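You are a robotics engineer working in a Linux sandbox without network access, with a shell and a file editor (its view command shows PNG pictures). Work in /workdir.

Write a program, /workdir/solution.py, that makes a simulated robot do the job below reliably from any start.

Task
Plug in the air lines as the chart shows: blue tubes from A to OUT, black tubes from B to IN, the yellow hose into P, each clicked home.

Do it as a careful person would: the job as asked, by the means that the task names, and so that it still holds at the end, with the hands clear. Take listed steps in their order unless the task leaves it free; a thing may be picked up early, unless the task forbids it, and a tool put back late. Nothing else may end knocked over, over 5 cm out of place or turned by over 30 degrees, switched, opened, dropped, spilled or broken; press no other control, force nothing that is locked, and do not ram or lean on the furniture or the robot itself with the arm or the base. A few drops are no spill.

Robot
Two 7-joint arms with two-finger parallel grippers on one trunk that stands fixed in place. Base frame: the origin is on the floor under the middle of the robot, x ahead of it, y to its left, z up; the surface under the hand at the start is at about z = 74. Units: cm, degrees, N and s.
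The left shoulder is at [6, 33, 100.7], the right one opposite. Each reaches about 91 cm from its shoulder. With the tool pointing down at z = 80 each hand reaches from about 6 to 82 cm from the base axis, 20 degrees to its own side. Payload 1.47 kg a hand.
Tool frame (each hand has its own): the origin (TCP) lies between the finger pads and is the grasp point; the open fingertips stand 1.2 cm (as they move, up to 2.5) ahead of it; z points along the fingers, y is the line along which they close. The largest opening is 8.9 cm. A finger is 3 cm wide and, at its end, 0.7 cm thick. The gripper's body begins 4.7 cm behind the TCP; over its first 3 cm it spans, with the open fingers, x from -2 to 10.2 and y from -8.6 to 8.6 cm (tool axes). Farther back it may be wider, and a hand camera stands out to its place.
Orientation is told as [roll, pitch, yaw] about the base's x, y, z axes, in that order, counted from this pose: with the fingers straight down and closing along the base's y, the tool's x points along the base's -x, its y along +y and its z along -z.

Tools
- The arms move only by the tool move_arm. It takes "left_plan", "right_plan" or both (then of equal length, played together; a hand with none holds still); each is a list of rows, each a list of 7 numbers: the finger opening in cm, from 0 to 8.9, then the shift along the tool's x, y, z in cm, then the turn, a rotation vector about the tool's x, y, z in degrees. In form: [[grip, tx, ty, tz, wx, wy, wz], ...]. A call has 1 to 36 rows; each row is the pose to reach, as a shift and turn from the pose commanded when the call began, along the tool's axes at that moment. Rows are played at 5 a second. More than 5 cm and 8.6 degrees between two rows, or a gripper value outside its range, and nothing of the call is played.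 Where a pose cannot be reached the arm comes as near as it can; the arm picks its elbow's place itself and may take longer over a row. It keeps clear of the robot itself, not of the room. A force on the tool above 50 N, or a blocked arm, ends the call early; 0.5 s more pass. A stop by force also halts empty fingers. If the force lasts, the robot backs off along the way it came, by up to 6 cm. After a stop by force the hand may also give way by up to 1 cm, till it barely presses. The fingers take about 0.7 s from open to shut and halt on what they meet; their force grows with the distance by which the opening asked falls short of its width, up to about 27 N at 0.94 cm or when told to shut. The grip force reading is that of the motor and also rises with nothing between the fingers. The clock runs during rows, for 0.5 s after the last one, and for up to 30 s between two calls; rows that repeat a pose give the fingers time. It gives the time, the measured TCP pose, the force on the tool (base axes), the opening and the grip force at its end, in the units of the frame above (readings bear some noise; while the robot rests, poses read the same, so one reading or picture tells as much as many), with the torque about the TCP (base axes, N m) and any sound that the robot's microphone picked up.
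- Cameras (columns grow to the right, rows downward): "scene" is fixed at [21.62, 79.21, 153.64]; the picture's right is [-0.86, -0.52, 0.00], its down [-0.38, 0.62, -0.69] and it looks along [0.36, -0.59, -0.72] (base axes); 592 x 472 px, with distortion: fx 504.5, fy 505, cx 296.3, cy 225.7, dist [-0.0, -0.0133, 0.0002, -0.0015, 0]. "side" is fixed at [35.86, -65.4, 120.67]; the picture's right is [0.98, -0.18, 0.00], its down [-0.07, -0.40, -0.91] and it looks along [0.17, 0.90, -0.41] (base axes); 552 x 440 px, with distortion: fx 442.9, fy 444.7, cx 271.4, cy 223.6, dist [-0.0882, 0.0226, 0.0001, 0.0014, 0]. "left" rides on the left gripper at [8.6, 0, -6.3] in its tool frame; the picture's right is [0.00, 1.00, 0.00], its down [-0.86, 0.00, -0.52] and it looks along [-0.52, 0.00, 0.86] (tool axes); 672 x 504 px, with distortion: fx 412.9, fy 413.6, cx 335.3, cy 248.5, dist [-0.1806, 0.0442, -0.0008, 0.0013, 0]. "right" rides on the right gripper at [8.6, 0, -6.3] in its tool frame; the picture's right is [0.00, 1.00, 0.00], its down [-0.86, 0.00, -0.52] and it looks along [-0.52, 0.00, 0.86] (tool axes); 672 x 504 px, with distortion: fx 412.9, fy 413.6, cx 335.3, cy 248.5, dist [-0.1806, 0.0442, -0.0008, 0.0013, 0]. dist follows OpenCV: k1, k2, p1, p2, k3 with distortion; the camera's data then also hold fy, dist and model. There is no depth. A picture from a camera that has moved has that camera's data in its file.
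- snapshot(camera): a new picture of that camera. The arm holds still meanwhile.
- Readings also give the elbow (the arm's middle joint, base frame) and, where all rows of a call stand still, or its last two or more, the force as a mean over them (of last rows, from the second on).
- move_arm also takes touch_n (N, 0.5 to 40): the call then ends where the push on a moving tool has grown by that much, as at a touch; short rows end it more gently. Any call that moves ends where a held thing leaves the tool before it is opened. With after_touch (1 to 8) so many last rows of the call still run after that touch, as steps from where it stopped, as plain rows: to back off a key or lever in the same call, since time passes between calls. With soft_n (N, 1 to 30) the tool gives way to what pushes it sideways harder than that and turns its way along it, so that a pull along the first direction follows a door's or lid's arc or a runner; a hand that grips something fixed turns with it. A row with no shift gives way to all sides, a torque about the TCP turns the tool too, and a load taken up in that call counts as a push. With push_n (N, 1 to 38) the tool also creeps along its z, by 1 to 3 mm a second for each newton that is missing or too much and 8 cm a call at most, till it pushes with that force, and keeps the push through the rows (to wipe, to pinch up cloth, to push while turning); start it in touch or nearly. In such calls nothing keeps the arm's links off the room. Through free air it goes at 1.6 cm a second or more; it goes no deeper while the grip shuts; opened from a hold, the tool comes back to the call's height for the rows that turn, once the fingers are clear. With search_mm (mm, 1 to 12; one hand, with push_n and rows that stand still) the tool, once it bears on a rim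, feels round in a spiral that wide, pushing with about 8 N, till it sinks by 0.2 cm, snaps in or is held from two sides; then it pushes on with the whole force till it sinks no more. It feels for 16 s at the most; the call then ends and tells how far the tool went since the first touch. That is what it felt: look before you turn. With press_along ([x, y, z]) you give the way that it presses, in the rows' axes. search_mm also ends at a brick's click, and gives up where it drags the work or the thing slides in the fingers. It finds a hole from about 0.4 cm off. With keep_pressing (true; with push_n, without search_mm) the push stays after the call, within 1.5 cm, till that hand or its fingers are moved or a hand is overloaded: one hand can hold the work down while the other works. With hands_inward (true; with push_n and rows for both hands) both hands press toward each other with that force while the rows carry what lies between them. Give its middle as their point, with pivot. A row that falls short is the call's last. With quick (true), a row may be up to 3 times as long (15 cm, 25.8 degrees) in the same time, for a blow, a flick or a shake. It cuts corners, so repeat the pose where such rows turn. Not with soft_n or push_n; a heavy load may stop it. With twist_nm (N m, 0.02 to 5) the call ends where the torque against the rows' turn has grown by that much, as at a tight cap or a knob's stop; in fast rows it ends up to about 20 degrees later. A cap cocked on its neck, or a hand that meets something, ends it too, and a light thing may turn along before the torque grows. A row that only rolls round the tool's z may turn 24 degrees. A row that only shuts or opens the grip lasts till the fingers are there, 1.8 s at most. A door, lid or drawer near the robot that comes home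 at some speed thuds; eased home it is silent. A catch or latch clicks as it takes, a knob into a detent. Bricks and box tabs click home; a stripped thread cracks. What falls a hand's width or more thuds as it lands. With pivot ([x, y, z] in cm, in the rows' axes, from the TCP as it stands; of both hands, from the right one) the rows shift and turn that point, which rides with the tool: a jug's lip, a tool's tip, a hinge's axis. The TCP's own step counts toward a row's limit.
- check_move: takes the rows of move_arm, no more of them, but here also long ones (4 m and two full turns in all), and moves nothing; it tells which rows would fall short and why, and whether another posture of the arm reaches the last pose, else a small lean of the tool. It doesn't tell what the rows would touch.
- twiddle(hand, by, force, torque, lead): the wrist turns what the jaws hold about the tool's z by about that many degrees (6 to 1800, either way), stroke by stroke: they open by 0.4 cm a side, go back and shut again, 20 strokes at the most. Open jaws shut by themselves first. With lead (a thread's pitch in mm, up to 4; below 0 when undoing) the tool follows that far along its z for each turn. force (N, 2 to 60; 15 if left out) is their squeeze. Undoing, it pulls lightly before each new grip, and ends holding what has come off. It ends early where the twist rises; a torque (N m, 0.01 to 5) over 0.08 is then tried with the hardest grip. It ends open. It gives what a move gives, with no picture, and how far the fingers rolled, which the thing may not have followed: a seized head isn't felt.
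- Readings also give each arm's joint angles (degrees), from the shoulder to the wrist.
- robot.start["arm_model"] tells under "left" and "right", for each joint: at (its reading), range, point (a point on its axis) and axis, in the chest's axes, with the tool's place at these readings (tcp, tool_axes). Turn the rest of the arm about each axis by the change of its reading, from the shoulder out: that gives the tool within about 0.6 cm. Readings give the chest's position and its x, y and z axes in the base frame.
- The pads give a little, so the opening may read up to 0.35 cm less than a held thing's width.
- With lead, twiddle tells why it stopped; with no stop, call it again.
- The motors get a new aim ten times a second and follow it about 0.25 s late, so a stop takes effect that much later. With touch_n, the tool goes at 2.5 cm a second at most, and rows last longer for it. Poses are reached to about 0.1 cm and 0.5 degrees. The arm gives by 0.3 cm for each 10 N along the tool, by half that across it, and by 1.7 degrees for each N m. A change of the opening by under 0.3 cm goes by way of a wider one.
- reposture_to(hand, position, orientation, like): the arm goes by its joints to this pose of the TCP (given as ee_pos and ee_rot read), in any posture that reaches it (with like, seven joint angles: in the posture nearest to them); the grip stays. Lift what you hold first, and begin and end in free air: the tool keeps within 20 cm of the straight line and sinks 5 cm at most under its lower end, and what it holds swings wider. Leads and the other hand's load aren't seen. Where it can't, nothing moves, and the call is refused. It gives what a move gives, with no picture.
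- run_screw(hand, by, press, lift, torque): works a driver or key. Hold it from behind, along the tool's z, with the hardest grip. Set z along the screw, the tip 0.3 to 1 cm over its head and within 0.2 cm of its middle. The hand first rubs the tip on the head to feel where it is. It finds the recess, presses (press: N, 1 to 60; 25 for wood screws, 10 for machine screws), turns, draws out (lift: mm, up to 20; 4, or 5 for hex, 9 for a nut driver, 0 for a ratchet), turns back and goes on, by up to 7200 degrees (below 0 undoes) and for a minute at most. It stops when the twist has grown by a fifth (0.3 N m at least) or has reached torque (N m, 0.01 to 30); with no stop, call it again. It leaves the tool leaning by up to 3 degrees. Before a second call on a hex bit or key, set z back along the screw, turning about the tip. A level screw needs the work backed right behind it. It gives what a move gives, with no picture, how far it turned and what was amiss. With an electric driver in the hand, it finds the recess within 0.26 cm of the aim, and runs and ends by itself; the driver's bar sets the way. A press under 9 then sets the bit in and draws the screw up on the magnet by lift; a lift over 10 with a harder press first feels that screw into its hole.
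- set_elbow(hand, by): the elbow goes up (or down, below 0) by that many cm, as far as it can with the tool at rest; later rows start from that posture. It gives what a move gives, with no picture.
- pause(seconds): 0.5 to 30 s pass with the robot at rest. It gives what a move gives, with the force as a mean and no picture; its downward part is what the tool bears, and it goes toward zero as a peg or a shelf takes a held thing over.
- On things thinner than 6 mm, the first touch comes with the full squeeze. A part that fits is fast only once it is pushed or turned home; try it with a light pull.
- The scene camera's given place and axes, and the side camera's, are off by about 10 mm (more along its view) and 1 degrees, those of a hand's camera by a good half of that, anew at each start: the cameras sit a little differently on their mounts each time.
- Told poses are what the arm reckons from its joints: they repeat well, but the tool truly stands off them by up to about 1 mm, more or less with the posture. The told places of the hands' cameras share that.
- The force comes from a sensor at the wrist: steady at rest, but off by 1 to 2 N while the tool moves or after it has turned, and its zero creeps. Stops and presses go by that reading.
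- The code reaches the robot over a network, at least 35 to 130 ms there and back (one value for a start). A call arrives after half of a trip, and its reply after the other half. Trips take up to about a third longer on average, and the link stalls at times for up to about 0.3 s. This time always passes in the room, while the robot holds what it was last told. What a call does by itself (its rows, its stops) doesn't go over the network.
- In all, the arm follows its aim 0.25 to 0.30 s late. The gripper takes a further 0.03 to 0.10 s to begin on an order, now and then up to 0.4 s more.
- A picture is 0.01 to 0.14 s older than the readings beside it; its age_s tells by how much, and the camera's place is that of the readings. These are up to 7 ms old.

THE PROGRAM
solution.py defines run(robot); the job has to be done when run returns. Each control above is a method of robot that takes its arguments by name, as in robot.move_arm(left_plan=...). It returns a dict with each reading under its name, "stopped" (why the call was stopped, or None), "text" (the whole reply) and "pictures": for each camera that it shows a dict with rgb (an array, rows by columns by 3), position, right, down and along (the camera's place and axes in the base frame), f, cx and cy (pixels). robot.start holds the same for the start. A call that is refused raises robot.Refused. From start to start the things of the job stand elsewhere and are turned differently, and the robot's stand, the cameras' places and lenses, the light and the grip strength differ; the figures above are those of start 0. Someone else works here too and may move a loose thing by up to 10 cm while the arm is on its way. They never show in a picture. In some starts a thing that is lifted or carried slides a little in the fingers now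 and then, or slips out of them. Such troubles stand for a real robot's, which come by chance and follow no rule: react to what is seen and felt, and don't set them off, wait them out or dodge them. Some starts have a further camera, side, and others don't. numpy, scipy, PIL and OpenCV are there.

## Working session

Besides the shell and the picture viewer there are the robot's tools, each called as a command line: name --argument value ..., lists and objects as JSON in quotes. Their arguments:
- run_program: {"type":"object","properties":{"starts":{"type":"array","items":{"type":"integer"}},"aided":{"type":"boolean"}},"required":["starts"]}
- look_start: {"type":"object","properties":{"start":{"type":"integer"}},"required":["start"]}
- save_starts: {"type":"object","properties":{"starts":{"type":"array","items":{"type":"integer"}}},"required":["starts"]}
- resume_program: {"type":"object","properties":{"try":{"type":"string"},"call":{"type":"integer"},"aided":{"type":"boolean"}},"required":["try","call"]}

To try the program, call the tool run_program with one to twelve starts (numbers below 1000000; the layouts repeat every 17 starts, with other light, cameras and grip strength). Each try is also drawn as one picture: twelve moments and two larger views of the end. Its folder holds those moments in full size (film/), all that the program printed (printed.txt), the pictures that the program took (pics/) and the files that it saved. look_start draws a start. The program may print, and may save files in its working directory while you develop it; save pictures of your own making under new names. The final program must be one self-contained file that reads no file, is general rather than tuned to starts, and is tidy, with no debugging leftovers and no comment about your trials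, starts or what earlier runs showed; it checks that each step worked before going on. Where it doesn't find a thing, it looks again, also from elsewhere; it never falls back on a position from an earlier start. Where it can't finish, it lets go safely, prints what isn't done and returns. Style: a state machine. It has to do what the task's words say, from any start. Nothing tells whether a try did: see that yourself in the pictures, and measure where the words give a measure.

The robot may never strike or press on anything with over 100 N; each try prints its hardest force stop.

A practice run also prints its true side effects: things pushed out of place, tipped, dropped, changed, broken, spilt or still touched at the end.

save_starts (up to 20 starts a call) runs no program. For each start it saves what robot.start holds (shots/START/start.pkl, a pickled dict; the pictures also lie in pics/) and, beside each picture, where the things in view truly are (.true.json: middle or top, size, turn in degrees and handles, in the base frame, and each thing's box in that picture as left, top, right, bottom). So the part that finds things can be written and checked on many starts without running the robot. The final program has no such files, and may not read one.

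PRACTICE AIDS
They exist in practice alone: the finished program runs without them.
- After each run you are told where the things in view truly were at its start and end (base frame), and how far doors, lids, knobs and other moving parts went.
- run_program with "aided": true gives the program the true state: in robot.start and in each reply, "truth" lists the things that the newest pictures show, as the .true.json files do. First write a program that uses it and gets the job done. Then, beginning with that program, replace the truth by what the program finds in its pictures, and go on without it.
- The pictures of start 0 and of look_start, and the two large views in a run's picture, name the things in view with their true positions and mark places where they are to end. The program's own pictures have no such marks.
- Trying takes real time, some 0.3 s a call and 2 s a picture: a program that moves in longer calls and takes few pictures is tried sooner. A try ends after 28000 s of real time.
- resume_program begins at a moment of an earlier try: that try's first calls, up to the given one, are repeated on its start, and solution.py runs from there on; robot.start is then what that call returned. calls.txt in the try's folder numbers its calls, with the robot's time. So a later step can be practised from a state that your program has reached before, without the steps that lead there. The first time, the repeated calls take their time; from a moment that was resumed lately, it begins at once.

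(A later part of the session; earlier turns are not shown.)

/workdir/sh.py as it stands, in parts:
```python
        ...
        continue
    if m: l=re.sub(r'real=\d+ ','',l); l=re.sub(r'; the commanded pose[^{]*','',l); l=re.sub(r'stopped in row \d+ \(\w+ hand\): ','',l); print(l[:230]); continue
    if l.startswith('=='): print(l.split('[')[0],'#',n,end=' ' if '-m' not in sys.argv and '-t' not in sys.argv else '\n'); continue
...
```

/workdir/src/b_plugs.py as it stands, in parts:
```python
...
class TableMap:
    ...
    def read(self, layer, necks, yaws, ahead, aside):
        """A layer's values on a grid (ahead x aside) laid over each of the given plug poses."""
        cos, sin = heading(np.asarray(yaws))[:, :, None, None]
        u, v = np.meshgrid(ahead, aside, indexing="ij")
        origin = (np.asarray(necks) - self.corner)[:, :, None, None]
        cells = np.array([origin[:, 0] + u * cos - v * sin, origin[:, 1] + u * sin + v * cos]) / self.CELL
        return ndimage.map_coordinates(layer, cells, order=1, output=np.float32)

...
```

```bash
cd /workdir; python3 sh.py 013_start6 19 400 -t | sed 's/seen \[.*//' | grep -v '^ *#[0-9]* snap [a-z]* *$' | grep -v '^$' | cut -c1-220 | awk '/^==/{printf "%s ",$0;next}{print}' | head -120; grep -h "out of reach," runs/013*/dev.txt | cut -c1-330
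```

```text
bench [64.88  9.94 74.09] -0.12 [array([ 0.51, -0.07, -0.35,  0.17, -0.11, -0.52]), array([-0.22,  0.1 , -0.72, -0.43, -0.07,  0.62])]
== SURVEY  # 19 !! Setback('the left arm did not get there (out of reach)')
== RECOVER  # 20 == SURVEY  # 24   #26 snap left  blu(-26,-6,0.7|-99,90) blu(-16,37,0.7|77,90) bla(-25,-20,0.7|-99,90) bla(-18,24,0.7|86,90) blu(-1,-16,0.7|-85,90) blu(-15,25,0.7|123,90) bla(-8,-14,0.7|-85,90) bla(-7,31,0.7|87,90) yel(-3,-24,0.8|-1,90)
== CHOOSE  # 36 grip right ('yellow', [-2.6, -23.8], -2, 0.73) 1.05 0 0 room 1.03 strain 0.0 -> ('yellow', [-28.9, -27.4], 55, 0.73) depth 0.0
== PICK  # 36 grip right ('yellow', [-2.6, -23.8], -2, 0.73) 1.05 0 0 room 1.03 strain 0.0 -> ('yellow', [-28.9, -27.4], 55, 0.73) depth -0.16
== PUT_DOWN  # 43 == SURVEY  # 47   #50 snap left  yel(-29,-27,0.8|74,90)
== CHOOSE  # 54 grip left ('black', [-7.4, 30.5], 87, 0.77) 1.05 0 0 room 1.04 strain 0.0 -> ('black', [-12.0, 48.0], 90, 0.77) depth -0.16
== PICK  # 54 grip left ('black', [-7.4, 30.5], 87, 0.77) 1.05 0 0 room 1.04 strain 0.0 -> ('black', [-12.0, 48.0], 90, 0.77) depth -0.04
== PUT_DOWN  # 60 == SURVEY  # 64   #66 snap left  blu(-15,25,0.7|124,90) bla(-9,3,0.7|-85,90) bla(-12,48,0.7|90,90)
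== CHOOSE  # 70 grip left ('black', [-18.2, 23.9], 86, 0.77) 1.05 0 0 room 0.25 strain 0.0 -> ('black', [-18.0, 48.0], 90, 0.77) depth -0.04
== PICK  # 70 grip left ('black', [-18.2, 23.9], 86, 0.77) 1.05 0 0 room 0.25 strain 0.0 -> ('black', [-18.0, 48.0], 90, 0.77) depth 0.51
== PUT_DOWN  # 76 == SURVEY  # 80   #82 snap left  blu(-16,38,0.7|78,90) bla(-21,3,0.7|-94,90) bla(-18,48,0.7|90,90)
== CHOOSE  # 86 grip left ('blue', [-15.3, 25.2], 123, 0.8) 1.05 0.0 0.0 room 0.8 strain 0.0 -> 2A depth 0.51
== PICK  # 86 grip left ('blue', [-15.3, 25.2], 123, 0.8) 1.05 0.0 0.0 room 0.8 strain 0.0 -> 2A depth -0.04
== LAY_OUT  # 92 landing [-24.1 -38.5]
  #96 snap left  blu(-30,-37,0.9|-90,83) blu(-5,-10,10.0|0,90) bla(-5,1,0.8|96,92) bla(-9,45,0.8|-85,92)
== INSERT  # 96 == SURVEY  # 103   #106 snap right  blu(-30,-37,0.9|-93,81) blu(-1,-10,5.8|0,90) yel(-28,-27,0.8|70,90)
== CHOOSE  # 106 grip right ('blue', [-30.5, -36.9], -96, 0.85) -2.4 0 0 room 0.82 strain 0.0 -> ('blue', [-24.5, -36.9], -96, 0.85) depth -0.04
== PICK  # 106 grip right ('blue', [-30.5, -36.9], -96, 0.85) -2.4 0 0 room 0.82 strain 0.0 -> ('blue', [-24.5, -36.9], -96, 0.85) depth -0.06
== PUT_DOWN  # 112 == SURVEY  # 116   #118 snap right  blu(-23,-37,0.9|-75,83) blu(-1,-10,5.8|1,91) yel(-20,-28,0.8|50,90)
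== CHOOSE  # 118 grip right ('blue', [-23.5, -37.1], -74, 0.67) 1.05 0 0 room 0.38 strain 0.0 -> ('blue', [-17.5, -37.1], -74, 0.67) depth -0.06
== PICK  # 118 grip right ('blue', [-23.5, -37.1], -74, 0.67) 1.05 0 0 room 0.38 strain 0.0 -> ('blue', [-17.5, -37.1], -74, 0.67) depth 0.37
== PUT_DOWN  # 124 == SURVEY  # 128   #130 snap right  blu(-19,-38,0.8|-64,83) blu(-1,-10,5.8|0,91)
== CHOOSE  # 130 grip right ('blue', [-18.8, -38.5], -64, 0.66) 1.05 0.0 0.0 room 1.09 strain 0.0 -> lifter OUT depth 0.37
== PICK  # 130 grip right ('blue', [-18.8, -38.5], -64, 0.66) 1.05 0.0 0.0 room 1.09 strain 0.0 -> lifter OUT depth -0.08
== CARRY  # 136   #138 snap right  blu(-5,-21,10.1|2,83)
== INSERT  # 138 !! Setback('the plug did not click into port lifter OUT')
== RECOVER  # 147 == SURVEY  # 155   #158 snap left  blu(-16,-29,0.7|-42,90) yel(-21,-29,0.8|48,90)
== CHOOSE  # 168 grip right ('blue', [-16.6, -28.9], -42, 0.72) 1.05 0.0 0.0 room 0.58 strain 0.0 -> lifter OUT depth -0.08
== PICK  # 168 grip right ('blue', [-16.6, -28.9], -42, 0.72) 1.05 0.0 0.0 room 0.58 strain 0.0 -> lifter OUT depth -0.09
== CARRY  # 175   #177 snap right  blu(-4,-21,10.0|-1,90) blu(-1,-10,5.8|-1,91)
== INSERT  # 177 == SURVEY  # 184   #187 snap left  blu(-1,-21,5.8|0,90)
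== CHOOSE  # 191 grip left ('blue', [-25.5, -6.2], -99, 0.74) 1.05 0.0 0.0 room 1.12 strain 0.0 -> 1A depth -0.09
== PICK  # 191 grip left ('blue', [-25.5, -6.2], -99, 0.74) 1.05 0.0 0.0 room 1.12 strain 0.0 -> 1A depth -0.1
== LAY_OUT  # 198 landing [-26.5  31.8]
  #204 snap left  blu(-4,5,10.1|0,90) blu(-27,32,0.7|81,90) bla(-21,-1,0.7|-95,90) bla(-18,44,0.7|87,90)
== INSERT  # 204 == SURVEY  # 211   #213 snap left  blu(-1,5,5.8|0,90) blu(-28,32,0.7|93,90)
== CHOOSE  # 213 grip left ('blue', [-28.2, 31.9], 92, 0.41) 1.05 0.0 0.0 room 1.15 strain 0.0 -> pusher OUT depth -0.1
== PICK  # 213 grip left ('blue', [-28.2, 31.9], 92, 0.41) 1.05 0.0 0.0 room 1.15 strain 0.0 -> pusher OUT depth -0.09
== CARRY  # 219   #221 snap left  blu(-5,33,10.0|0,90)
== INSERT  # 221 == SURVEY  # 228   #230 snap left  blu(-1,33,5.8|1,90)
== CHOOSE  # 234 grip left ('black', [-18.5, 43.8], 87, 0.61) 1.05 0.0 0.0 room 1.11 strain 0.0 -> 2B depth -0.09
== PICK  # 234 grip left ('black', [-18.5, 43.8], 87, 0.61) 1.05 0.0 0.0 room 1.11 strain 0.0 -> 2B depth -0.01
== LAY_OUT  # 240 landing [-16.  -37.9]
  #244 snap left  bla(-23,-38,0.9|-90,84) bla(-4,-5,10.1|0,90) yel(-20,-28,0.8|49,90)
== INSERT  # 244 == SURVEY  # 251   #254 snap right  bla(-23,-38,0.9|-93,83) bla(-1,-5,5.8|0,90)
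== CHOOSE  # 254 grip right ('black', [-23.8, -37.6], -96, 0.39) 1.05 0 0 room 0.41 strain 0.0 -> ('black', [-17.8, -37.6], -96, 0.39) depth -0.01
== PICK  # 254 grip right ('black', [-23.8, -37.6], -96, 0.39) 1.05 0 0 room 0.41 strain 0.0 -> ('black', [-17.8, -37.6], -96, 0.39) depth -0.05
== PUT_DOWN  # 260 == SURVEY  # 264   #266 snap right  bla(-18,-38,0.8|-89,88) blu(-1,-21,5.8|0,91)
== CHOOSE  # 266 grip right ('black', [-18.0, -37.5], -88, 0.82) 1.05 0.0 0.0 room 1.15 strain 0.0 -> lifter IN depth -0.05
== PICK  # 266 grip right ('black', [-18.0, -37.5], -88, 0.82) 1.05 0.0 0.0 room 1.15 strain 0.0 -> lifter IN depth -0.07
== CARRY  # 272   #274 snap right  bla(-5,-33,10.1|0,88) yel(-20,-28,0.8|50,90)
== INSERT  # 274 == SURVEY  # 281   #284 snap left  bla(-1,-33,5.8|0,90)
== CHOOSE  # 288 grip left ('black', [-9.5, 45.0], 96, 0.67) 1.05 0.0 0.0 room 1.15 strain 0.0 -> 1B depth -0.07
== PICK  # 288 grip left ('black', [-9.5, 45.0], 96, 0.67) 1.05 0.0 0.0 room 1.15 strain 0.0 -> 1B depth -0.12
== LAY_OUT  # 294 !! Setback('the left arm did not get there (out of reach)')
== RECOVER  # 296   thud at 300
== SURVEY  # 304   #306 snap left  blu(-1,5,5.8|-1,90) bla(-32,59,-72.1|160,98) bla(-55,32,-73.2|87,92)
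== CHOOSE  # 316 == SURVEY  # 316 == CHOOSE  # 328 == SURVEY  # 328 == CHOOSE  # 340 grip left ('black', [-9.5, 45.0], 96, 0.67) 1.05 0.0 0.0 room 6.4 strain 0.0 -> 1B depth -0.12
== FINISH  # 340   #20 t=36.1 real=52 l n=12 [42.81, -11.94, 107.85] [-6.7, -3.0, 1.9] F [0.2, 0.2, 0.2] w 8.87 0.1 q [175, -42, -94, 79, -43, 88, -103]  {'left hand out of reach, approached as far as the arm can': 'row 10 (row 10: joint 1 at its end (1 is at the shoulder); short by 2.7 cm and 2.0 degrees)'}
  #198 t=402.1 real=733 r n=3 [60.37, -27.97, 81.61] [-0.8, -0.2, -0.5] F [-1.5, -0.8, 0.0] w 1.4 28.2 q [-168, -25, 173, 110, 3, 45, -176]  {'right hand out of reach, approached as far as the arm can': 'row 1 (row 1: joint 3, 7 at its end (1 is at the shoulder); short by 0.7 cm and 2.0 degrees)'}
  #20 t=39.1 real=56 l n=12 [41.15, -9.46, 109.32] [-1.7, -1.9, 0.9] F [0.1, 0.2, 0.2] w 8.87 0.0 q [175, -42, -90, 77, -44, 98, -102]  {'left hand out of reach, approached as far as the arm can': 'row 11 (row 11: joint 1 at its end (1 is at the shoulder); short by 3.5 cm and 2.0 degrees)'}
  #296 t=610.9 real=1064 l n=18 [49.45, 55.05, 124.61] [-23.8, -3.5, 42.2] F [0.3, 0.6, -0.9] w 1.39 27.7 q [-175, -6, 131, 70, 29, 102, -175]  {'left hand out of reach, approached as far as the arm can': 'row 11 (row 11: joint 1, 7 at its end (1 is at the shoulder); short by 0.3 cm and 2.0 degrees)'}
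  #297 t=612.2 real=1066 l n=28 [49.39, 55.75, 122.88] [-22.4, -3.9, 42.7] F [0.0, 0.1, -0.7] w 1.39 27.9 q [-172, -4, 130, 74, 26, 98, -176]  {'left hand out of reach, approached as far as the arm can': 'row 3 (row 3: joint 1, 7 at its end (1 is at the shoulder); short by 2.1 cm and 1.0 degrees)'}
```

```bash
cd /workdir && for r in 5 14 6; do echo "--- $r"; grep -B16 "did not click" runs/013_start$r/dev.txt | sed -E 's/real=[0-9]+ //; s/; the commanded pose[^{]*//; s/stopped in row [0-9]+ \(\w+ hand\): //; s/q \[[^]]*\]//' | grep -v ' snap ' | cut -c1-260; done
```

```text
--- 5
  #126 t=257.3 l n=24 [42.19, 52.23, 124.86] [0.1, 0.0, 100.5] F [-0.2, -0.3, -0.7] w 1.36 27.9   
  #127 t=262.0 l n=20 [43.22, 31.63, 124.9] [0.1, -0.2, 0.2] F [-0.2, -0.2, -0.8] w 1.4 28.7   
  #128 t=268.2 l n=28 [54.3, 14.89, 85.83] [-0.3, 0.2, -0.3] F [-0.5, -0.4, -0.5] w 1.4 28.0   
landing [-27.8  21.6]
== INSERT ['2A', 'lifter OUT']
  #130 t=269.5 l n=3 [55.4, 14.96, 81.61] [0.1, -0.3, 0.2] F [-0.6, -0.3, -0.5] w 1.4 28.0   
  #131 t=270.7 l n=3 [55.97, 14.98, 81.7] [0.3, 0.2, 0.2] F [-0.62, -0.33, -0.25] w 1.4 28.2   
  #132 t=277.7 l n=3 [57.7, 14.88, 81.07] [0.1, 4.6, -0.2] F [-8.62, -0.06, -0.13] w 1.4 27.8  it sank and bears again, or is held from two sides{'the left tool went since the first touch': [0.82, -0.04, -0.43], 'stopped in row 3 (left hand)': 'it sank and bea
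  #133 t=279.2 l n=4 [56.97, 14.86, 81.06] [-0.1, 4.1, -0.2] F [-0.13, -0.35, -0.2] w 1.4 27.6   
  #134 t=280.6 l n=4 [55.09, 14.87, 81.11] [-0.1, 4.1, -0.2] F [-0.4, -0.4, -0.2] w 1.4 27.7   
  #135 t=281.4 l n=1 [55.38, 14.98, 81.58] [-0.1, 0.3, -0.2] F [-0.4, -0.5, -0.4] w 1.4 27.9   
  #136 t=282.6 l n=3 [56.04, 14.9, 81.71] [0.3, -0.3, 0.3] F [-0.63, -0.36, -0.3] w 1.4 27.7   
  #137 t=290.0 l n=3 [57.68, 14.87, 81.01] [0.0, 3.1, 0.1] F [-8.23, -0.2, -0.29] w 1.4 27.5  it sank and bears again, or is held from two sides{'the left tool went since the first touch': [0.77, -0.02, -0.46], 'stopped in row 3 (left hand)': 'it sank and bear
  #138 t=291.4 l n=4 [57.01, 14.86, 80.93] [-0.1, 2.6, 0.1] F [0.15, -0.57, -0.03] w 1.4 28.0   
  #139 t=292.9 l n=4 [55.0, 14.86, 80.96] [-0.1, 2.6, 0.1] F [-0.4, -0.3, -0.4] w 1.4 27.2   
!! Setback('the plug did not click into port 1A')
--- 14
  #181 t=369.4 r n=3 [39.85, -24.89, 76.5] [0.2, 0.0, -77.8] F [-0.17, -0.3, 0.85] w 1.44 27.9   
grip right ('black', [-20.1, -35.8], -78, 0.74) 1.05 0.0 0.0 room 0.82 strain 0.0 -> lifter IN depth -0.06
== CARRY ['1A', '2A', '2B', 'lifter OUT', 'pusher OUT']
  #182 t=373.9 r n=19 [54.54, -23.11, 85.84] [0.1, 0.1, -0.3] F [1.0, -0.2, -1.3] w 1.44 28.1   
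== INSERT ['1A', '2A', '2B', 'lifter OUT', 'pusher OUT']
  #184 t=375.2 r n=3 [55.46, -22.91, 81.53] [0.1, 0.0, 0.2] F [1.0, 0.0, -0.7] w 1.44 27.7   
  #185 t=376.4 r n=3 [56.04, -23.02, 81.52] [0.1, 0.1, 0.2] F [0.88, -0.21, -0.81] w 1.44 27.4   
  #186 t=382.0 r n=3 [57.65, -23.0, 81.72] [-1.2, 1.8, -0.4] F [-6.73, -1.73, 0.7] w 1.41 28.3  it sank and bears again, or is held from two sides{'the right tool went since the first touch': [0.8, 0.05, 0.22], 'stopped in row 3 (right hand)': 'it sank and bea
  #187 t=383.4 r n=4 [57.02, -23.04, 81.69] [-1.2, 2.0, -0.3] F [2.06, -0.32, -1.18] w 1.41 27.8   
  #188 t=384.8 r n=4 [54.99, -23.02, 81.71] [-1.2, 1.9, -0.3] F [0.7, -0.5, -0.8] w 1.41 28.0   
  #189 t=385.7 r n=1 [55.54, -22.97, 81.62] [0.1, -0.3, 0.2] F [0.8, 0.0, -0.8] w 1.41 27.6   
  #190 t=386.9 r n=3 [56.03, -22.98, 81.43] [0.2, 0.2, 0.2] F [0.82, -0.23, -1.01] w 1.41 27.3   
  #191 t=392.3 r n=3 [57.71, -23.0, 81.74] [-0.9, 2.8, -0.3] F [-7.32, -1.35, 0.13] w 1.37 27.9  it sank and bears again, or is held from two sides{'the right tool went since the first touch': [0.85, -0.08, 0.43], 'stopped in row 3 (right hand)': 'it sank and 
  #192 t=393.7 r n=4 [57.04, -22.96, 81.75] [-0.9, 3.0, -0.3] F [2.41, -0.37, -0.87] w 1.37 27.7   
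  #193 t=395.1 r n=4 [55.13, -23.03, 81.71] [-0.9, 3.0, -0.3] F [0.9, -0.6, -0.7] w 1.37 28.2   
!! Setback('the plug did not click into port lifter IN')
--- 6
  #135 t=263.4 r n=7 [45.56, -27.64, 76.49] [0.0, 0.1, -64.6] F [-0.1, -0.2, 0.7] w 2.84 0.2  the force on the tool changed by as much as was asked{'stopped in row 7 (right hand)': "the force on the tool changed by as much as was asked; the commanded pose now 
  #136 t=264.8 r n=3 [45.56, -27.64, 76.51] [0.0, 0.0, -64.6] F [-0.53, 0.35, 1.12] w 1.36 27.9   
grip right ('blue', [-18.8, -38.5], -64, 0.66) 1.05 0.0 0.0 room 1.09 strain 0.0 -> lifter OUT depth -0.08
== CARRY ['2A']
  #137 t=268.9 r n=17 [59.3, -11.11, 85.78] [-0.2, 0.1, -0.1] F [-0.1, -0.9, 0.0] w 1.36 27.9   
== INSERT ['2A']
  #139 t=270.3 r n=3 [60.36, -11.01, 81.65] [0.2, -0.3, -0.1] F [-0.1, -0.4, -0.1] w 1.36 27.9   
  #140 t=271.6 r n=3 [60.76, -11.02, 81.51] [0.3, 0.1, -0.1] F [0.25, -0.72, -0.08] w 1.36 28.2   
  #141 t=279.7 r n=3 [62.4, -10.95, 81.91] [-1.4, 3.4, -0.4] F [-7.8, -1.38, 1.46] w 1.36 27.8  it sank and bears again, or is held from two sides{'the right tool went since the first touch': [0.82, 0.06, 0.39], 'stopped in row 3 (right hand)': 'it sank and be
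  #142 t=281.4 r n=5 [59.97, -10.98, 81.87] [-1.4, 3.5, -0.4] F [0.1, -0.7, 0.1] w 1.36 27.9   
  #143 t=282.2 r n=1 [60.39, -10.94, 81.6] [0.3, 0.0, -0.2] F [-0.3, -0.6, 0.4] w 1.36 27.9   
  #144 t=283.5 r n=3 [60.81, -11.16, 81.52] [-0.2, 0.1, -0.2] F [-0.09, -0.75, 0.08] w 1.36 27.9   
  #145 t=287.5 r n=3 [62.6, -11.01, 81.75] [-0.8, 2.6, -0.2] F [-9.06, -1.28, 2.63] w 1.36 27.9  it sank and bears again, or is held from two sides{'the right tool went since the first touch': [0.57, 0.02, 0.06], 'stopped in row 3 (right hand)': 'it sank and b
  #146 t=289.1 r n=4 [61.96, -10.99, 81.78] [-0.8, 2.6, -0.3] F [4.52, 0.28, -0.8] w 1.36 27.9   
  #147 t=290.9 r n=5 [59.87, -10.99, 81.74] [-0.8, 2.8, -0.2] F [0.0, -0.1, 0.0] w 1.36 28.2   
!! Setback('the plug did not click into port lifter OUT')
```

```bash
cd /workdir && cat > ins.py <<'EOF'
import glob,re,ast,sys,numpy as np
for run in sorted(glob.glob(f'runs/{sys.argv[1]}')):
    L=open(run+'/dev.txt').read().split('\n'); O=None; held=None; port=''
    for i,l in enumerate(L):
        if l.startswith('bench'): O=np.array([float(v) for v in l.split('[')[1].split(']')[0].split()])
        if l.startswith('grip'): port=l.split('->')[1].split('depth')[0].strip(); dep=l.split('depth')[1]
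        if ' snap ' in l and '[' in l:
            T=ast.literal_eval(l[l.index('['):]); h=[t for t in T if 82<t[1][2]<87]
            if h and last is not None: held=(np.round(np.array(h[0][1])-last,2).tolist(),h[0][2],h[0][3],lastrot)
        m=re.match(r'\s+#(\d+) t=([\d.]+) real=\d+ (\w) n=\d+ (\[.*?\]) (\[.*?\]) F (\[.*?\])',l)
        if m:
            pos=np.array(ast.literal_eval(m.group(4))); t=float(m.group(2))
            if 'first touch' in l or 'snap\'' in l:
                w=re.search(r'first touch\': (\[.*?\])',l); nx=re.search(r' F (\[.*?\])',L[i+1])
                print(run[5:],m.group(1),f'{port:11}','CLICK' if "'snap" in l else '-----',f'x={pos[0]-O[0]:.2f} dyz={pos[1]-last[1]:.2f},{pos[2]-last[2]:.2f} rot',m.group(5),'went',w and w.group(1),f'dt={t-lt:.1f}','pull',nx and nx.group(1).split(',')[0][1:],'held',held and held[:3])
            last=pos; lastrot=m.group(5); lt=t
EOF
python3 ins.py '013*'; python3 sh.py 013_start6 294 306 -m | cut -c1-250; grep -o "^  #[0-9]* t=.* [lr] n=[0-9]*\| q \[[^]]*\]" runs/013_start6/dev.txt | paste - - | awk '/ l n/{print $1,$7,$8,$9,$10}' | tr '\n' ';' | cut -c1-6000
```

```text
013_start11 99 2A          CLICK x=-2.01 dyz=-0.03,0.14 rot [1.4, 3.7, 0.6] went [0.78, -0.06, 0.08] dt=4.5 pull 9.92 held ([1.03, 0.04, -1.88], 0, 90)
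013_start11 117 lifter OUT  CLICK x=-1.96 dyz=-0.02,0.04 rot [-0.3, 3.5, -0.4] went [0.79, 0.0, 0.04] dt=4.7 pull 8.69 held ([1.02, 0.11, -1.9], 0, 90)
013_start11 141 1A          CLICK x=-1.84 dyz=-0.14,0.12 rot [1.4, 3.5, 0.3] went [0.74, -0.03, 0.07] dt=5.9 pull 10.31 held ([0.9, 0.0, -1.89], 0, 90)
013_start11 158 pusher OUT  CLICK x=-1.96 dyz=0.03,0.03 rot [5.6, 2.7, 0.2] went [1.01, -0.01, 0.0] dt=3.9 pull 9.67 held ([1.0, 0.14, -1.85], 0, 90)
013_start11 181 2B          CLICK x=-1.97 dyz=-0.05,0.13 rot [0.9, 2.6, 0.1] went [0.91, -0.01, 0.06] dt=3.9 pull 10.1 held ([0.93, 0.07, -1.8], 0, 90)
013_start11 199 lifter IN   CLICK x=-2.03 dyz=-0.13,0.17 rot [-1.4, 2.9, -0.5] went [1.14, -0.02, 0.04] dt=3.9 pull 8.58 held ([1.06, 0.05, -1.96], -1, 90)
013_start11 223 1B          CLICK x=-2.01 dyz=-0.02,0.12 rot [0.5, 2.8, 0.1] went [0.99, 0.0, 0.07] dt=3.8 pull 9.98 held ([1.04, 0.03, -1.82], 0, 90)
013_start11 252 pusher IN   CLICK x=-2.13 dyz=-0.10,0.11 rot [2.1, 3.1, 0.6] went [0.76, -0.09, 0.08] dt=13.0 pull 9.93 held ([1.18, 0.01, -1.86], 0, 90)
013_start11 273 P           CLICK x=-1.94 dyz=-0.06,0.17 rot [1.6, 2.9, 1.2] went [0.98, -0.05, 0.09] dt=4.1 pull 10.05 held ([0.96, 0.03, -1.67], 1, 90)
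013_start14 74 2A          CLICK x=-1.74 dyz=-0.07,-0.04 rot [1.0, 4.1, 0.3] went [1.08, -0.03, 0.01] dt=4.4 pull 10.32 held ([0.84, 0.05, -1.88], 0, 90)
013_start14 92 lifter OUT  CLICK x=-1.86 dyz=-0.09,0.05 rot [-1.0, 5.0, -0.1] went [0.97, 0.01, -0.01] dt=5.0 pull 10.88 held ([1.09, 0.06, -1.75], -1, 90)
013_start14 116 1A          CLICK x=-1.67 dyz=-0.12,0.07 rot [0.4, 3.8, -0.1] went [0.86, -0.02, 0.01] dt=4.9 pull 10.25 held ([0.77, 0.08, -1.8], 0, 90)
013_start14 133 pusher OUT  CLICK x=-1.56 dyz=0.02,-0.03 rot [10.1, 3.8, 0.5] went [0.87, 0.02, 0.01] dt=5.3 pull 10.52 held ([0.78, 0.31, -1.73], 0, 91)
013_start14 156 2B          CLICK x=-1.70 dyz=-0.01,0.07 rot [1.0, 3.9, 0.2] went [1.02, -0.01, 0.02] dt=4.4 pull 10.12 held ([0.92, -0.03, -1.82], 1, 90)
013_start14 186 lifter IN   ----- x=-2.30 dyz=0.02,0.20 rot [-1.2, 1.8, -0.4] went [0.8, 0.05, 0.22] dt=5.6 pull 2.06 held ([0.76, 0.01, -1.64], 1, 83)
013_start14 191 lifter IN   ----- x=-2.24 dyz=-0.02,0.31 rot [-0.9, 2.8, -0.3] went [0.85, -0.08, 0.43] dt=5.4 pull 2.41 held ([0.76, 0.01, -1.64], 1, 83)
013_start14 226 lifter IN   ----- x=-2.45 dyz=-0.15,-0.09 rot [1.1, 0.3, -0.2] went [0.5, -0.04, -0.2] dt=17.8 pull 0.8 held ([1.04, 0.07, -1.56], 2, 84)
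013_start14 230 lifter IN   CLICK x=-1.90 dyz=-0.10,-0.10 rot [-0.5, 2.3, -0.1] went [1.01, -0.01, -0.07] dt=4.0 pull 10.68 held ([1.04, 0.07, -1.56], 2, 84)
013_start14 283 1B          CLICK x=-1.72 dyz=-0.06,0.06 rot [-0.4, 3.6, -0.2] went [0.83, 0.03, -0.01] dt=4.8 pull 9.96 held ([0.8, 0.06, -1.81], 0, 91)
013_start14 324 pusher IN   CLICK x=-1.41 dyz=-0.09,0.03 rot [-0.1, 3.4, 0.0] went [1.04, 0.02, -0.03] dt=4.5 pull 10.45 held ([0.56, 0.03, -1.81], 1, 90)
013_start14 345 P           CLICK x=-1.70 dyz=-0.22,0.16 rot [1.1, 3.7, 0.8] went [1.09, -0.05, 0.03] dt=4.1 pull 9.88 held ([0.84, -0.03, -1.73], 1, 90)
013_start5 74 2A          CLICK x=-1.92 dyz=-0.09,0.03 rot [0.6, 4.1, 0.2] went [0.77, -0.03, 0.15] dt=4.6 pull 10.01 held ([0.97, 0.11, -1.88], -1, 94)
013_start5 92 lifter OUT  CLICK x=-1.62 dyz=0.03,-0.01 rot [0.5, 6.5, 0.0] went [1.29, -0.02, -0.02] dt=5.1 pull 10.07 held ([0.96, 0.03, -1.84], 0, 90)
013_start5 132 1A          ----- x=-2.25 dyz=-0.10,-0.63 rot [0.1, 4.6, -0.2] went [0.82, -0.04, -0.43] dt=7.0 pull -0.13 held ([0.8, 0.11, -1.73], -5, 103)
013_start5 137 1A          ----- x=-2.27 dyz=-0.03,-0.70 rot [0.0, 3.1, 0.1] went [0.77, -0.02, -0.46] dt=7.4 pull 0.15 held ([0.8, 0.11, -1.73], -5, 103)
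013_start5 236 1A          CLICK x=-1.85 dyz=-0.10,-0.06 rot [0.0, 2.1, 0.2] went [0.91, -0.02, -0.01] dt=3.9 pull 10.58 held ([0.77, 0.07, -1.66], 179, 88)
013_start5 253 pusher OUT  CLICK x=-1.68 dyz=-0.06,-0.11 rot [10.1, 4.2, 0.8] went [1.14, -0.01, -0.03] dt=4.5 pull 10.04 held ([0.85, 0.4, -1.8], 177, 90)
013_start5 276 2B          CLICK x=-1.92 dyz=-0.17,0.10 rot [0.3, 2.3, 0.4] went [0.99, -0.01, 0.1] dt=3.7 pull 9.79 held ([0.97, 0.1, -1.91], -1, 93)
013_start5 294 lifter IN   CLICK x=-2.00 dyz=-0.01,0.04 rot [-0.4, 3.3, 0.0] went [0.99, 0.01, 0.01] dt=4.0 pull 9.51 held ([1.05, 0.06, -1.77], -1, 90)
013_start5 319 1B          CLICK x=-1.90 dyz=-0.11,0.00 rot [0.2, 2.4, 0.0] went [0.99, -0.02, 0.0] dt=4.2 pull 9.84 held ([0.97, 0.15, -1.95], 0, 90)
013_start5 336 pusher IN   CLICK x=-1.77 dyz=-0.09,0.16 rot [0.1, 3.1, 0.1] went [1.38, -0.04, 0.16] dt=4.0 pull 9.85 held ([0.88, 0.11, -1.88], 0, 89)
013_start5 357 P           CLICK x=-1.75 dyz=-0.16,0.16 rot [2.2, 3.7, 1.0] went [0.82, -0.11, 0.05] dt=4.7 pull 9.81 held ([0.83, 0.03, -1.79], 1, 90)
013_start6 99 2A          CLICK x=-1.75 dyz=-0.08,0.12 rot [0.7, 3.5, 0.1] went [1.03, -0.03, 0.02] dt=4.1 pull 9.71 held ([0.92, 0.06, -1.84], 0, 90)
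013_start6 141 lifter OUT  ----- x=-2.48 dyz=0.07,0.40 rot [-1.4, 3.4, -0.4] went [0.82, 0.06, 0.39] dt=8.1 pull 0.1 held ([1.0, 0.01, -1.68], 2, 83)
013_start6 145 lifter OUT  ----- x=-2.28 dyz=0.15,0.23 rot [-0.8, 2.6, -0.2] went [0.57, 0.02, 0.06] dt=4.0 pull 4.52 held ([1.0, 0.01, -1.68], 2, 83)
013_start6 180 lifter OUT  CLICK x=-1.94 dyz=-0.01,-0.04 rot [-0.6, 4.0, -0.2] went [1.07, 0.02, -0.03] dt=4.1 pull 10.32 held ([1.18, -0.06, -1.84], -1, 90)
013_start6 207 1A          CLICK x=-1.83 dyz=-0.04,0.18 rot [0.6, 3.6, 0.0] went [1.07, -0.01, 0.03] dt=4.2 pull 10.05 held ([1.02, 0.07, -1.84], 0, 90)
013_start6 224 pusher OUT  CLICK x=-1.60 dyz=-0.13,0.20 rot [15.7, 3.7, 1.1] went [1.53, -0.13, 0.28] dt=6.8 pull 9.98 held ([0.88, 0.5, -1.74], 0, 90)
013_start6 247 2B          CLICK x=-1.82 dyz=-0.08,-0.08 rot [0.5, 4.6, 0.0] went [0.94, -0.01, -0.01] dt=5.2 pull 9.8 held ([1.14, 0.06, -1.77], 0, 90)
013_start6 277 lifter IN   CLICK x=-1.70 dyz=0.06,-0.03 rot [0.1, 4.3, 0.0] went [1.19, 0.01, -0.11] dt=4.4 pull 10.26 held ([1.0, 0.06, -1.7], 0, 88)
013_start8 87 2A          CLICK x=-1.80 dyz=-0.16,-0.02 rot [0.1, 4.2, 0.2] went [0.96, -0.01, -0.03] dt=5.0 pull 7.67 held ([0.98, 0.0, -1.91], 0, 90)
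013_start8 105 lifter OUT  CLICK x=-1.93 dyz=0.04,0.11 rot [-0.8, 3.6, -0.2] went [1.03, 0.03, 0.05] dt=3.9 pull 9.21 held ([1.05, -0.06, -1.91], 0, 90)
013_start8 147 1A          CLICK x=-1.82 dyz=-0.11,0.04 rot [0.1, 3.5, -0.2] went [1.0, 0.01, 0.03] dt=4.1 pull 7.58 held ([0.91, -0.02, -1.83], 0, 91)
013_start8 164 pusher OUT  CLICK x=-1.70 dyz=-0.07,0.01 rot [24.8, 3.5, 1.7] went [0.85, 0.01, 0.02] dt=5.1 pull 6.87 held ([0.88, 0.77, -1.69], 0, 91)
013_start8 187 2B          CLICK x=-1.66 dyz=-0.05,-0.01 rot [1.2, 4.9, 0.2] went [0.85, -0.03, 0.09] dt=6.1 pull 7.41 held ([0.84, -0.04, -1.76], -1, 94)
013_start8 205 lifter IN   CLICK x=-1.77 dyz=0.02,0.02 rot [-0.6, 4.6, -0.4] went [1.19, 0.02, -0.01] dt=4.4 pull 9.12 held ([0.94, -0.04, -1.82], 0, 90)
013_start8 229 1B          CLICK x=-1.85 dyz=-0.01,-0.05 rot [0.1, 4.6, 0.0] went [1.05, 0.01, 0.09] dt=4.1 pull 7.81 held ([1.04, -0.06, -1.83], -1, 93)
013_start8 246 pusher IN   CLICK x=-1.30 dyz=-0.01,-0.03 rot [4.0, 6.5, 0.4] went [1.42, 0.05, -0.06] dt=5.3 pull 7.19 held ([0.74, 0.07, -1.86], 0, 90)
013_start8 267 P           CLICK x=-1.86 dyz=-0.19,0.03 rot [0.9, 3.4, 0.9] went [1.05, -0.06, 0.01] dt=3.9 pull 7.34 held ([0.99, 0.02, -1.73], 1, 90)
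013_start9 74 2A          CLICK x=-1.73 dyz=0.09,0.00 rot [0.9, 4.6, 0.2] went [0.94, 0.0, -0.02] dt=5.3 pull 9.94 held ([1.02, -0.04, -1.8], 0, 90)
013_start9 104 lifter OUT  CLICK x=-1.80 dyz=0.12,0.07 rot [-1.1, 3.7, -0.1] went [1.1, 0.02, 0.01] dt=4.2 pull 9.49 held ([1.06, -0.04, -1.92], 0, 90)
013_start9 128 1A          CLICK x=-1.92 dyz=-0.02,-0.06 rot [0.3, 3.8, 0.0] went [1.05, 0.01, -0.04] dt=4.1 pull 10.36 held ([1.13, 0.0, -1.81], 0, 90)
013_start9 145 pusher OUT  CLICK x=-1.58 dyz=-0.02,-0.03 rot [29.3, 3.6, 2.0] went [0.96, 0.03, 0.0] dt=5.1 pull 10.0 held ([0.85, 0.95, -1.5], 1, 90)
013_start9 168 2B          CLICK x=-1.82 dyz=0.02,0.00 rot [0.6, 4.8, 0.1] went [0.91, -0.01, 0.11] dt=4.5 pull 9.93 held ([1.05, 0.04, -1.78], -1, 93)
013_start9 198 lifter IN   CLICK x=-1.69 dyz=0.11,0.05 rot [-1.0, 4.1, 0.0] went [0.91, 0.03, 0.0] dt=5.1 pull 9.81 held ([0.99, 0.0, -1.79], 0, 90)
013_start9 224 1B          CLICK x=-1.94 dyz=-0.05,0.05 rot [0.4, 3.9, -0.2] went [0.82, 0.0, 0.12] dt=6.1 pull 9.69 held ([1.05, 0.05, -1.75], -1, 93)
013_start9 241 pusher IN   CLICK x=-1.76 dyz=0.07,0.00 rot [15.0, 4.3, 1.2] went [0.89, -0.01, -0.01] dt=6.8 pull 10.19 held ([1.03, 0.5, -1.73], 0, 91)
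013_start9 262 P           CLICK x=-1.82 dyz=-0.15,0.12 rot [1.4, 4.1, 1.3] went [1.05, -0.09, 0.03] dt=4.1 pull 10.11 held ([1.08, 0.02, -1.7], 0, 90)
  #294 t=602.0 l n=3 [55.59, 54.14, 76.47] [0.0, 0.2, 95.7] F [-0.22, -0.17, 0.32] w 1.36 27.5 q [-161, -41, 134, 110, 41, 47, -134]
grip left ('black', [-9.5, 45.0], 96, 0.67) 1.05 0.0 0.0 room 1.15 strain 0.0 -> 1B depth -0.12
== LAY_OUT  # 294
  #295 t=608.0 l n=24 [50.43, 65.52, 124.74] [-15.2, -9.6, 98.5] F [0.2, -0.1, -0.8] w 1.36 28.2 q [-162, -18, 107, 65, 21, 91, -130]
  #296 t=610.9 l n=18 [49.45, 55.05, 124.61] [-23.8, -3.5, 42.2] F [0.3, 0.6, -0.9] w 1.39 27.7 q [-175, -6, 131, 70, 29, 102, -175]  {'left hand out of reach, approached as far as the arm can': 'row 11 (row 11: joint 1, 7 at its 
!! Setback('the left arm did not get there (out of reach)')
== RECOVER  # 296
  #297 t=612.2 l n=28 [49.39, 55.75, 122.88] [-22.4, -3.9, 42.7] F [0.0, 0.1, -0.7] w 1.39 27.9 q [-172, -4, 130, 74, 26, 98, -176]  {'left hand out of reach, approached as far as the arm can': 'row 3 (row 3: joint 1, 7 at its end
  #298 t=631.7 l n=30 [49.35, 55.59, 76.88] [-22.5, -3.9, 42.7] F [0.1, 0.2, 0.7] w 1.36 27.9 q [-96, 43, 60, 130, -32, 26, -155] the force on the tool changed by as much as was asked{'stopped in row 30 (left hand)': "the force on
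  #299 t=633.3 l n=3 [49.34, 55.63, 76.9] [-22.4, -3.8, 42.7] F [0.96, -0.64, 1.89] w 5.0 0.1 q [-96, 43, 60, 130, -32, 26, -155]
  #300 t=635.0 l n=5 [45.58, 58.66, 88.43] [-22.4, -4.0, 42.7] F [0.1, 0.5, 0.4] w 4.96 0.0 q [-122, 40, 86, 129, -26, 45, -160]  {'heard': 'thud, thud'}
  #301 t=636.3 l n=3 [45.61, 58.65, 88.4] [-22.4, -3.9, 42.7] F [0.33, 0.18, -0.07] w 4.96 0.0 q [-122, 40, 86, 129, -25, 45, -160]
  #302 t=637.3 l n=2 [44.25, 59.63, 92.35] [-22.4, -3.9, 42.7] F [0.4, 0.2, 0.0] w 4.96 0.0 q [-129, 40, 94, 127, -24, 51, -161]
  #303 t=640.2 l n=11 [34.98, 30.12, 106.81] [-0.1, -0.1, 44.8] F [0.2, 0.0, -0.2] w 4.96 0.0 q [-138, 42, 156, 132, -16, 87, -111]
  #304 t=644.2 l n=0 [34.98, 30.13, 106.8] [-0.1, 0.0, 45.0] F [0.1, -0.3, -0.3] w 4.96 0.0 q [7, -37, -1, 133, 0, 84, -129]
== SURVEY  # 304
  #305 t=647.9 l n=13 [39.26, -12.04, 110.77] [0.3, 0.0, -0.2] F [0.1, 0.3, -0.6] w 8.84 0.0 q [34, 21, 27, 69, -9, 93, -121]
#2 [39, -59, -56, 119,;#12 [123, -40, -90, 104,;#14 [94, -40, -76, 139,;#16 [130, -26, -99, 113,;#18 [116, -46, -92, 120,;#20 [175, -42, -90, 77,;#21 [175, -42, -89, 78,;#22 [175, -42, -89, 78,;#23 [91, -69, -42, 128,;#24 [7, -36, -1, 132,;#25 [35, 21, 26, 68,;#27 [15, -20, 9, 114,;#29 [-9, -8, -7, 109,;#31 [-16, 3, -16, 108,;#33 [1, 1, 2, 104,;#35 [20, 14, 22, 89,;#37 [-7, -26, -36, 124,;#49 [36, 20, 24, 70,;#51 [17, -20, 8, 113,;#53 [-7, -8, -9, 109,;#55 [-3, 14, -5, 113,;#57 [-4, 24, -4, 117,;#58 [-4, 26, -4, 117,;#59 [-4, 27, -3, 117,;#60 [-4, 27, -4, 117,;#61 [-21, 27, -7, 115,;#62 [-21, 28, -7, 115,;#63 [-21, 28, -7, 115,;#64 [-20, 16, -7, 110,;#65 [29, 21, 34, 69,;#67 [8, -20, 14, 113,;#69 [-17, -8, 1, 109,;#71 [-9, -6, 9, 137,;#73 [-9, 7, 9, 142,;#74 [-9, 9, 8, 142,;#75 [-9, 10, 8, 142,;#76 [-9, 10, 8, 142,;#77 [-28, 19, -3, 128,;#78 [-28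, 20, -3, 128,;#79 [-28, 20, -3, 128,;#80 [-27, 6, -3, 123,;#81 [24, 23, 42, 68,;#83 [0, -21, 21, 113,;#85 [-25, -8, 8, 109,;#87 [-20, 0, 18, 130,;#89 [-18, 13, 16, 135,;#90 [-18, 15, 15, 134,;#91 [-17, 17, 15, 135,;#92 [-17, 17, 15, 135,;#93 [0, 9, 31, 61,;#94 [17, 23, 48, 61,;#95 [0, 45, 44, 82,;#97 [2, 49, 41, 82,;#98 [2, 51, 41, 80,;#99 [7, 57, 40, 66,;#100 [6, 56, 40, 68,;#101 [7, 57, 40, 67,;#102 [7, 57, 40, 66,;#103 [3, 43, 45, 73,;#104 [-59, -20, 7, 124,;#157 [-84, -33, 111, 68,;#159 [-27, -28, 40, 113,;#161 [-56, -10, 35, 109,;#163 [-59, 4, 28, 108,;#165 [-39, 2, 44, 104,;#167 [-10, 22, 60, 89,;#169 [-41, -20, -8, 124,;#186 [14, 29, 59, 68,;#188 [-21, -26, 37, 113,;#190 [-49, -9, 30, 108,;#192 [-57, -57, 75, 124,;#193 [-58, -60, 81, 125,;#195 [-62, -64, 95, 129,;#196 [-63, -64, 98, 129,;#197 [-64, -65, 99, 129,;#198 [-64, -65, 99, 129,;#199 [-75, -35, 74, 62,;#200 [-38, -16, 30, 88,;#201 [-50, 10, 25, 66,;#202 [-81, 33, 84, 61,;#203 [-30, 41, 61, 101,;#205 [-27, 46, 56, 100,;#206 [-26, 47, 56, 98,;#207 [-21, 51, 54, 88,;#208 [-22, 50, 54, 89,;#209 [-21, 51, 54, 88,;#210 [-21, 51, 54, 88,;#211 [-29, 37, 63, 94,;#212 [-65, -41, 42, 137,;#214 [-66, -37, 50, 152,;#216 [-78, -18, 69, 158,;#217 [-84, -12, 75, 159,;#218 [-91, -8, 81, 160,;#219 [-91, -8, 81, 160,;#220 [-55, 34, 58, 108,;#222 [-50, 40, 54, 106,;#223 [-50, 40, 53, 105,;#224 [-42, 46, 50, 94,;#225 [-43, 45, 50, 96,;#226 [-43, 45, 50, 95,;#227 [-42, 45, 50, 94,;#228 [-51, 30, 61, 101,;#229 [12, 32, 66, 68,;#231 [-77, 40, 129, 112,;#233 [-107, 37, 113, 107,;#235 [-108, 46, 94, 124,;#237 [-99, 49, 77, 128,;#238 [-97, 50, 74, 127,;#239 [-96, 51, 72, 127,;#240 [-96, 50, 72, 127,;#241 [-100, 29, 98, 66,;#242 [-101, -22, 135, 64,;#243 [-129, -35, 151, 91,;#245 [-130, -40, 152, 90,;#246 [-131, -41, 152, 89,;#247 [-136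, -49, 152, 75,;#248 [-135, -48, 152, 77,;#249 [-136, -48, 152, 76,;#250 [-136, -48, 152, 75,;#251 [-130, -34, 149, 81,;#252 [-156, 42, 126, 122,;#283 [-104, -21, 148, 69,;#285 [-108, 25, 145, 113,;#287 [-135, 15, 125, 108,;#289 [-153, -29, 122, 106,;#291 [-159, -38, 131, 110,;#292 [-161, -40, 133, 110,;#293 [-161, -41, 134, 110,;#294 [-161, -41, 134, 110,;#295 [-162, -18, 107, 65,;#296 [-175, -6, 131, 70,;#297 [-172, -4, 130, 74,;#298 [-96, 43, 60, 130,;#299 [-96, 43, 60, 130,;#300 [-122, 40, 86, 129,;#301 [-122, 40, 86, 129,;#302 [-129, 40, 94, 127,;#303 [-138, 42, 156, 132,;#304 [7, -37, -1, 133,;#305 [34, 21, 27, 69,;#307 [15, -20, 9, 113,;#309 [-9, -8, -7, 109,;#311 [-16, 3, -16, 108,;#313 [1, 1, 3, 104,;#315 [20, 13, 22, 90,;#317 [29, 26, 41, 66,;#319 [4, -20, 24, 112,;#321 [-22, -14, 10, 115,;#323 [-28, -5, 0, 117,;#325 [-14, -2, 24, 107,;#327 [7, 22, 48, 84,;#329 [23, 35, 62, 63,;#331 [-64, 32, 126, 108,;#333 [-107, 42, 126, 117,;#335 [-114, 50, 114, 121,;#337 [-102, 7, 122, 110,;#339 [-102, -26, 141, 76,;#341 [-130, 72, 127, 118,;
```

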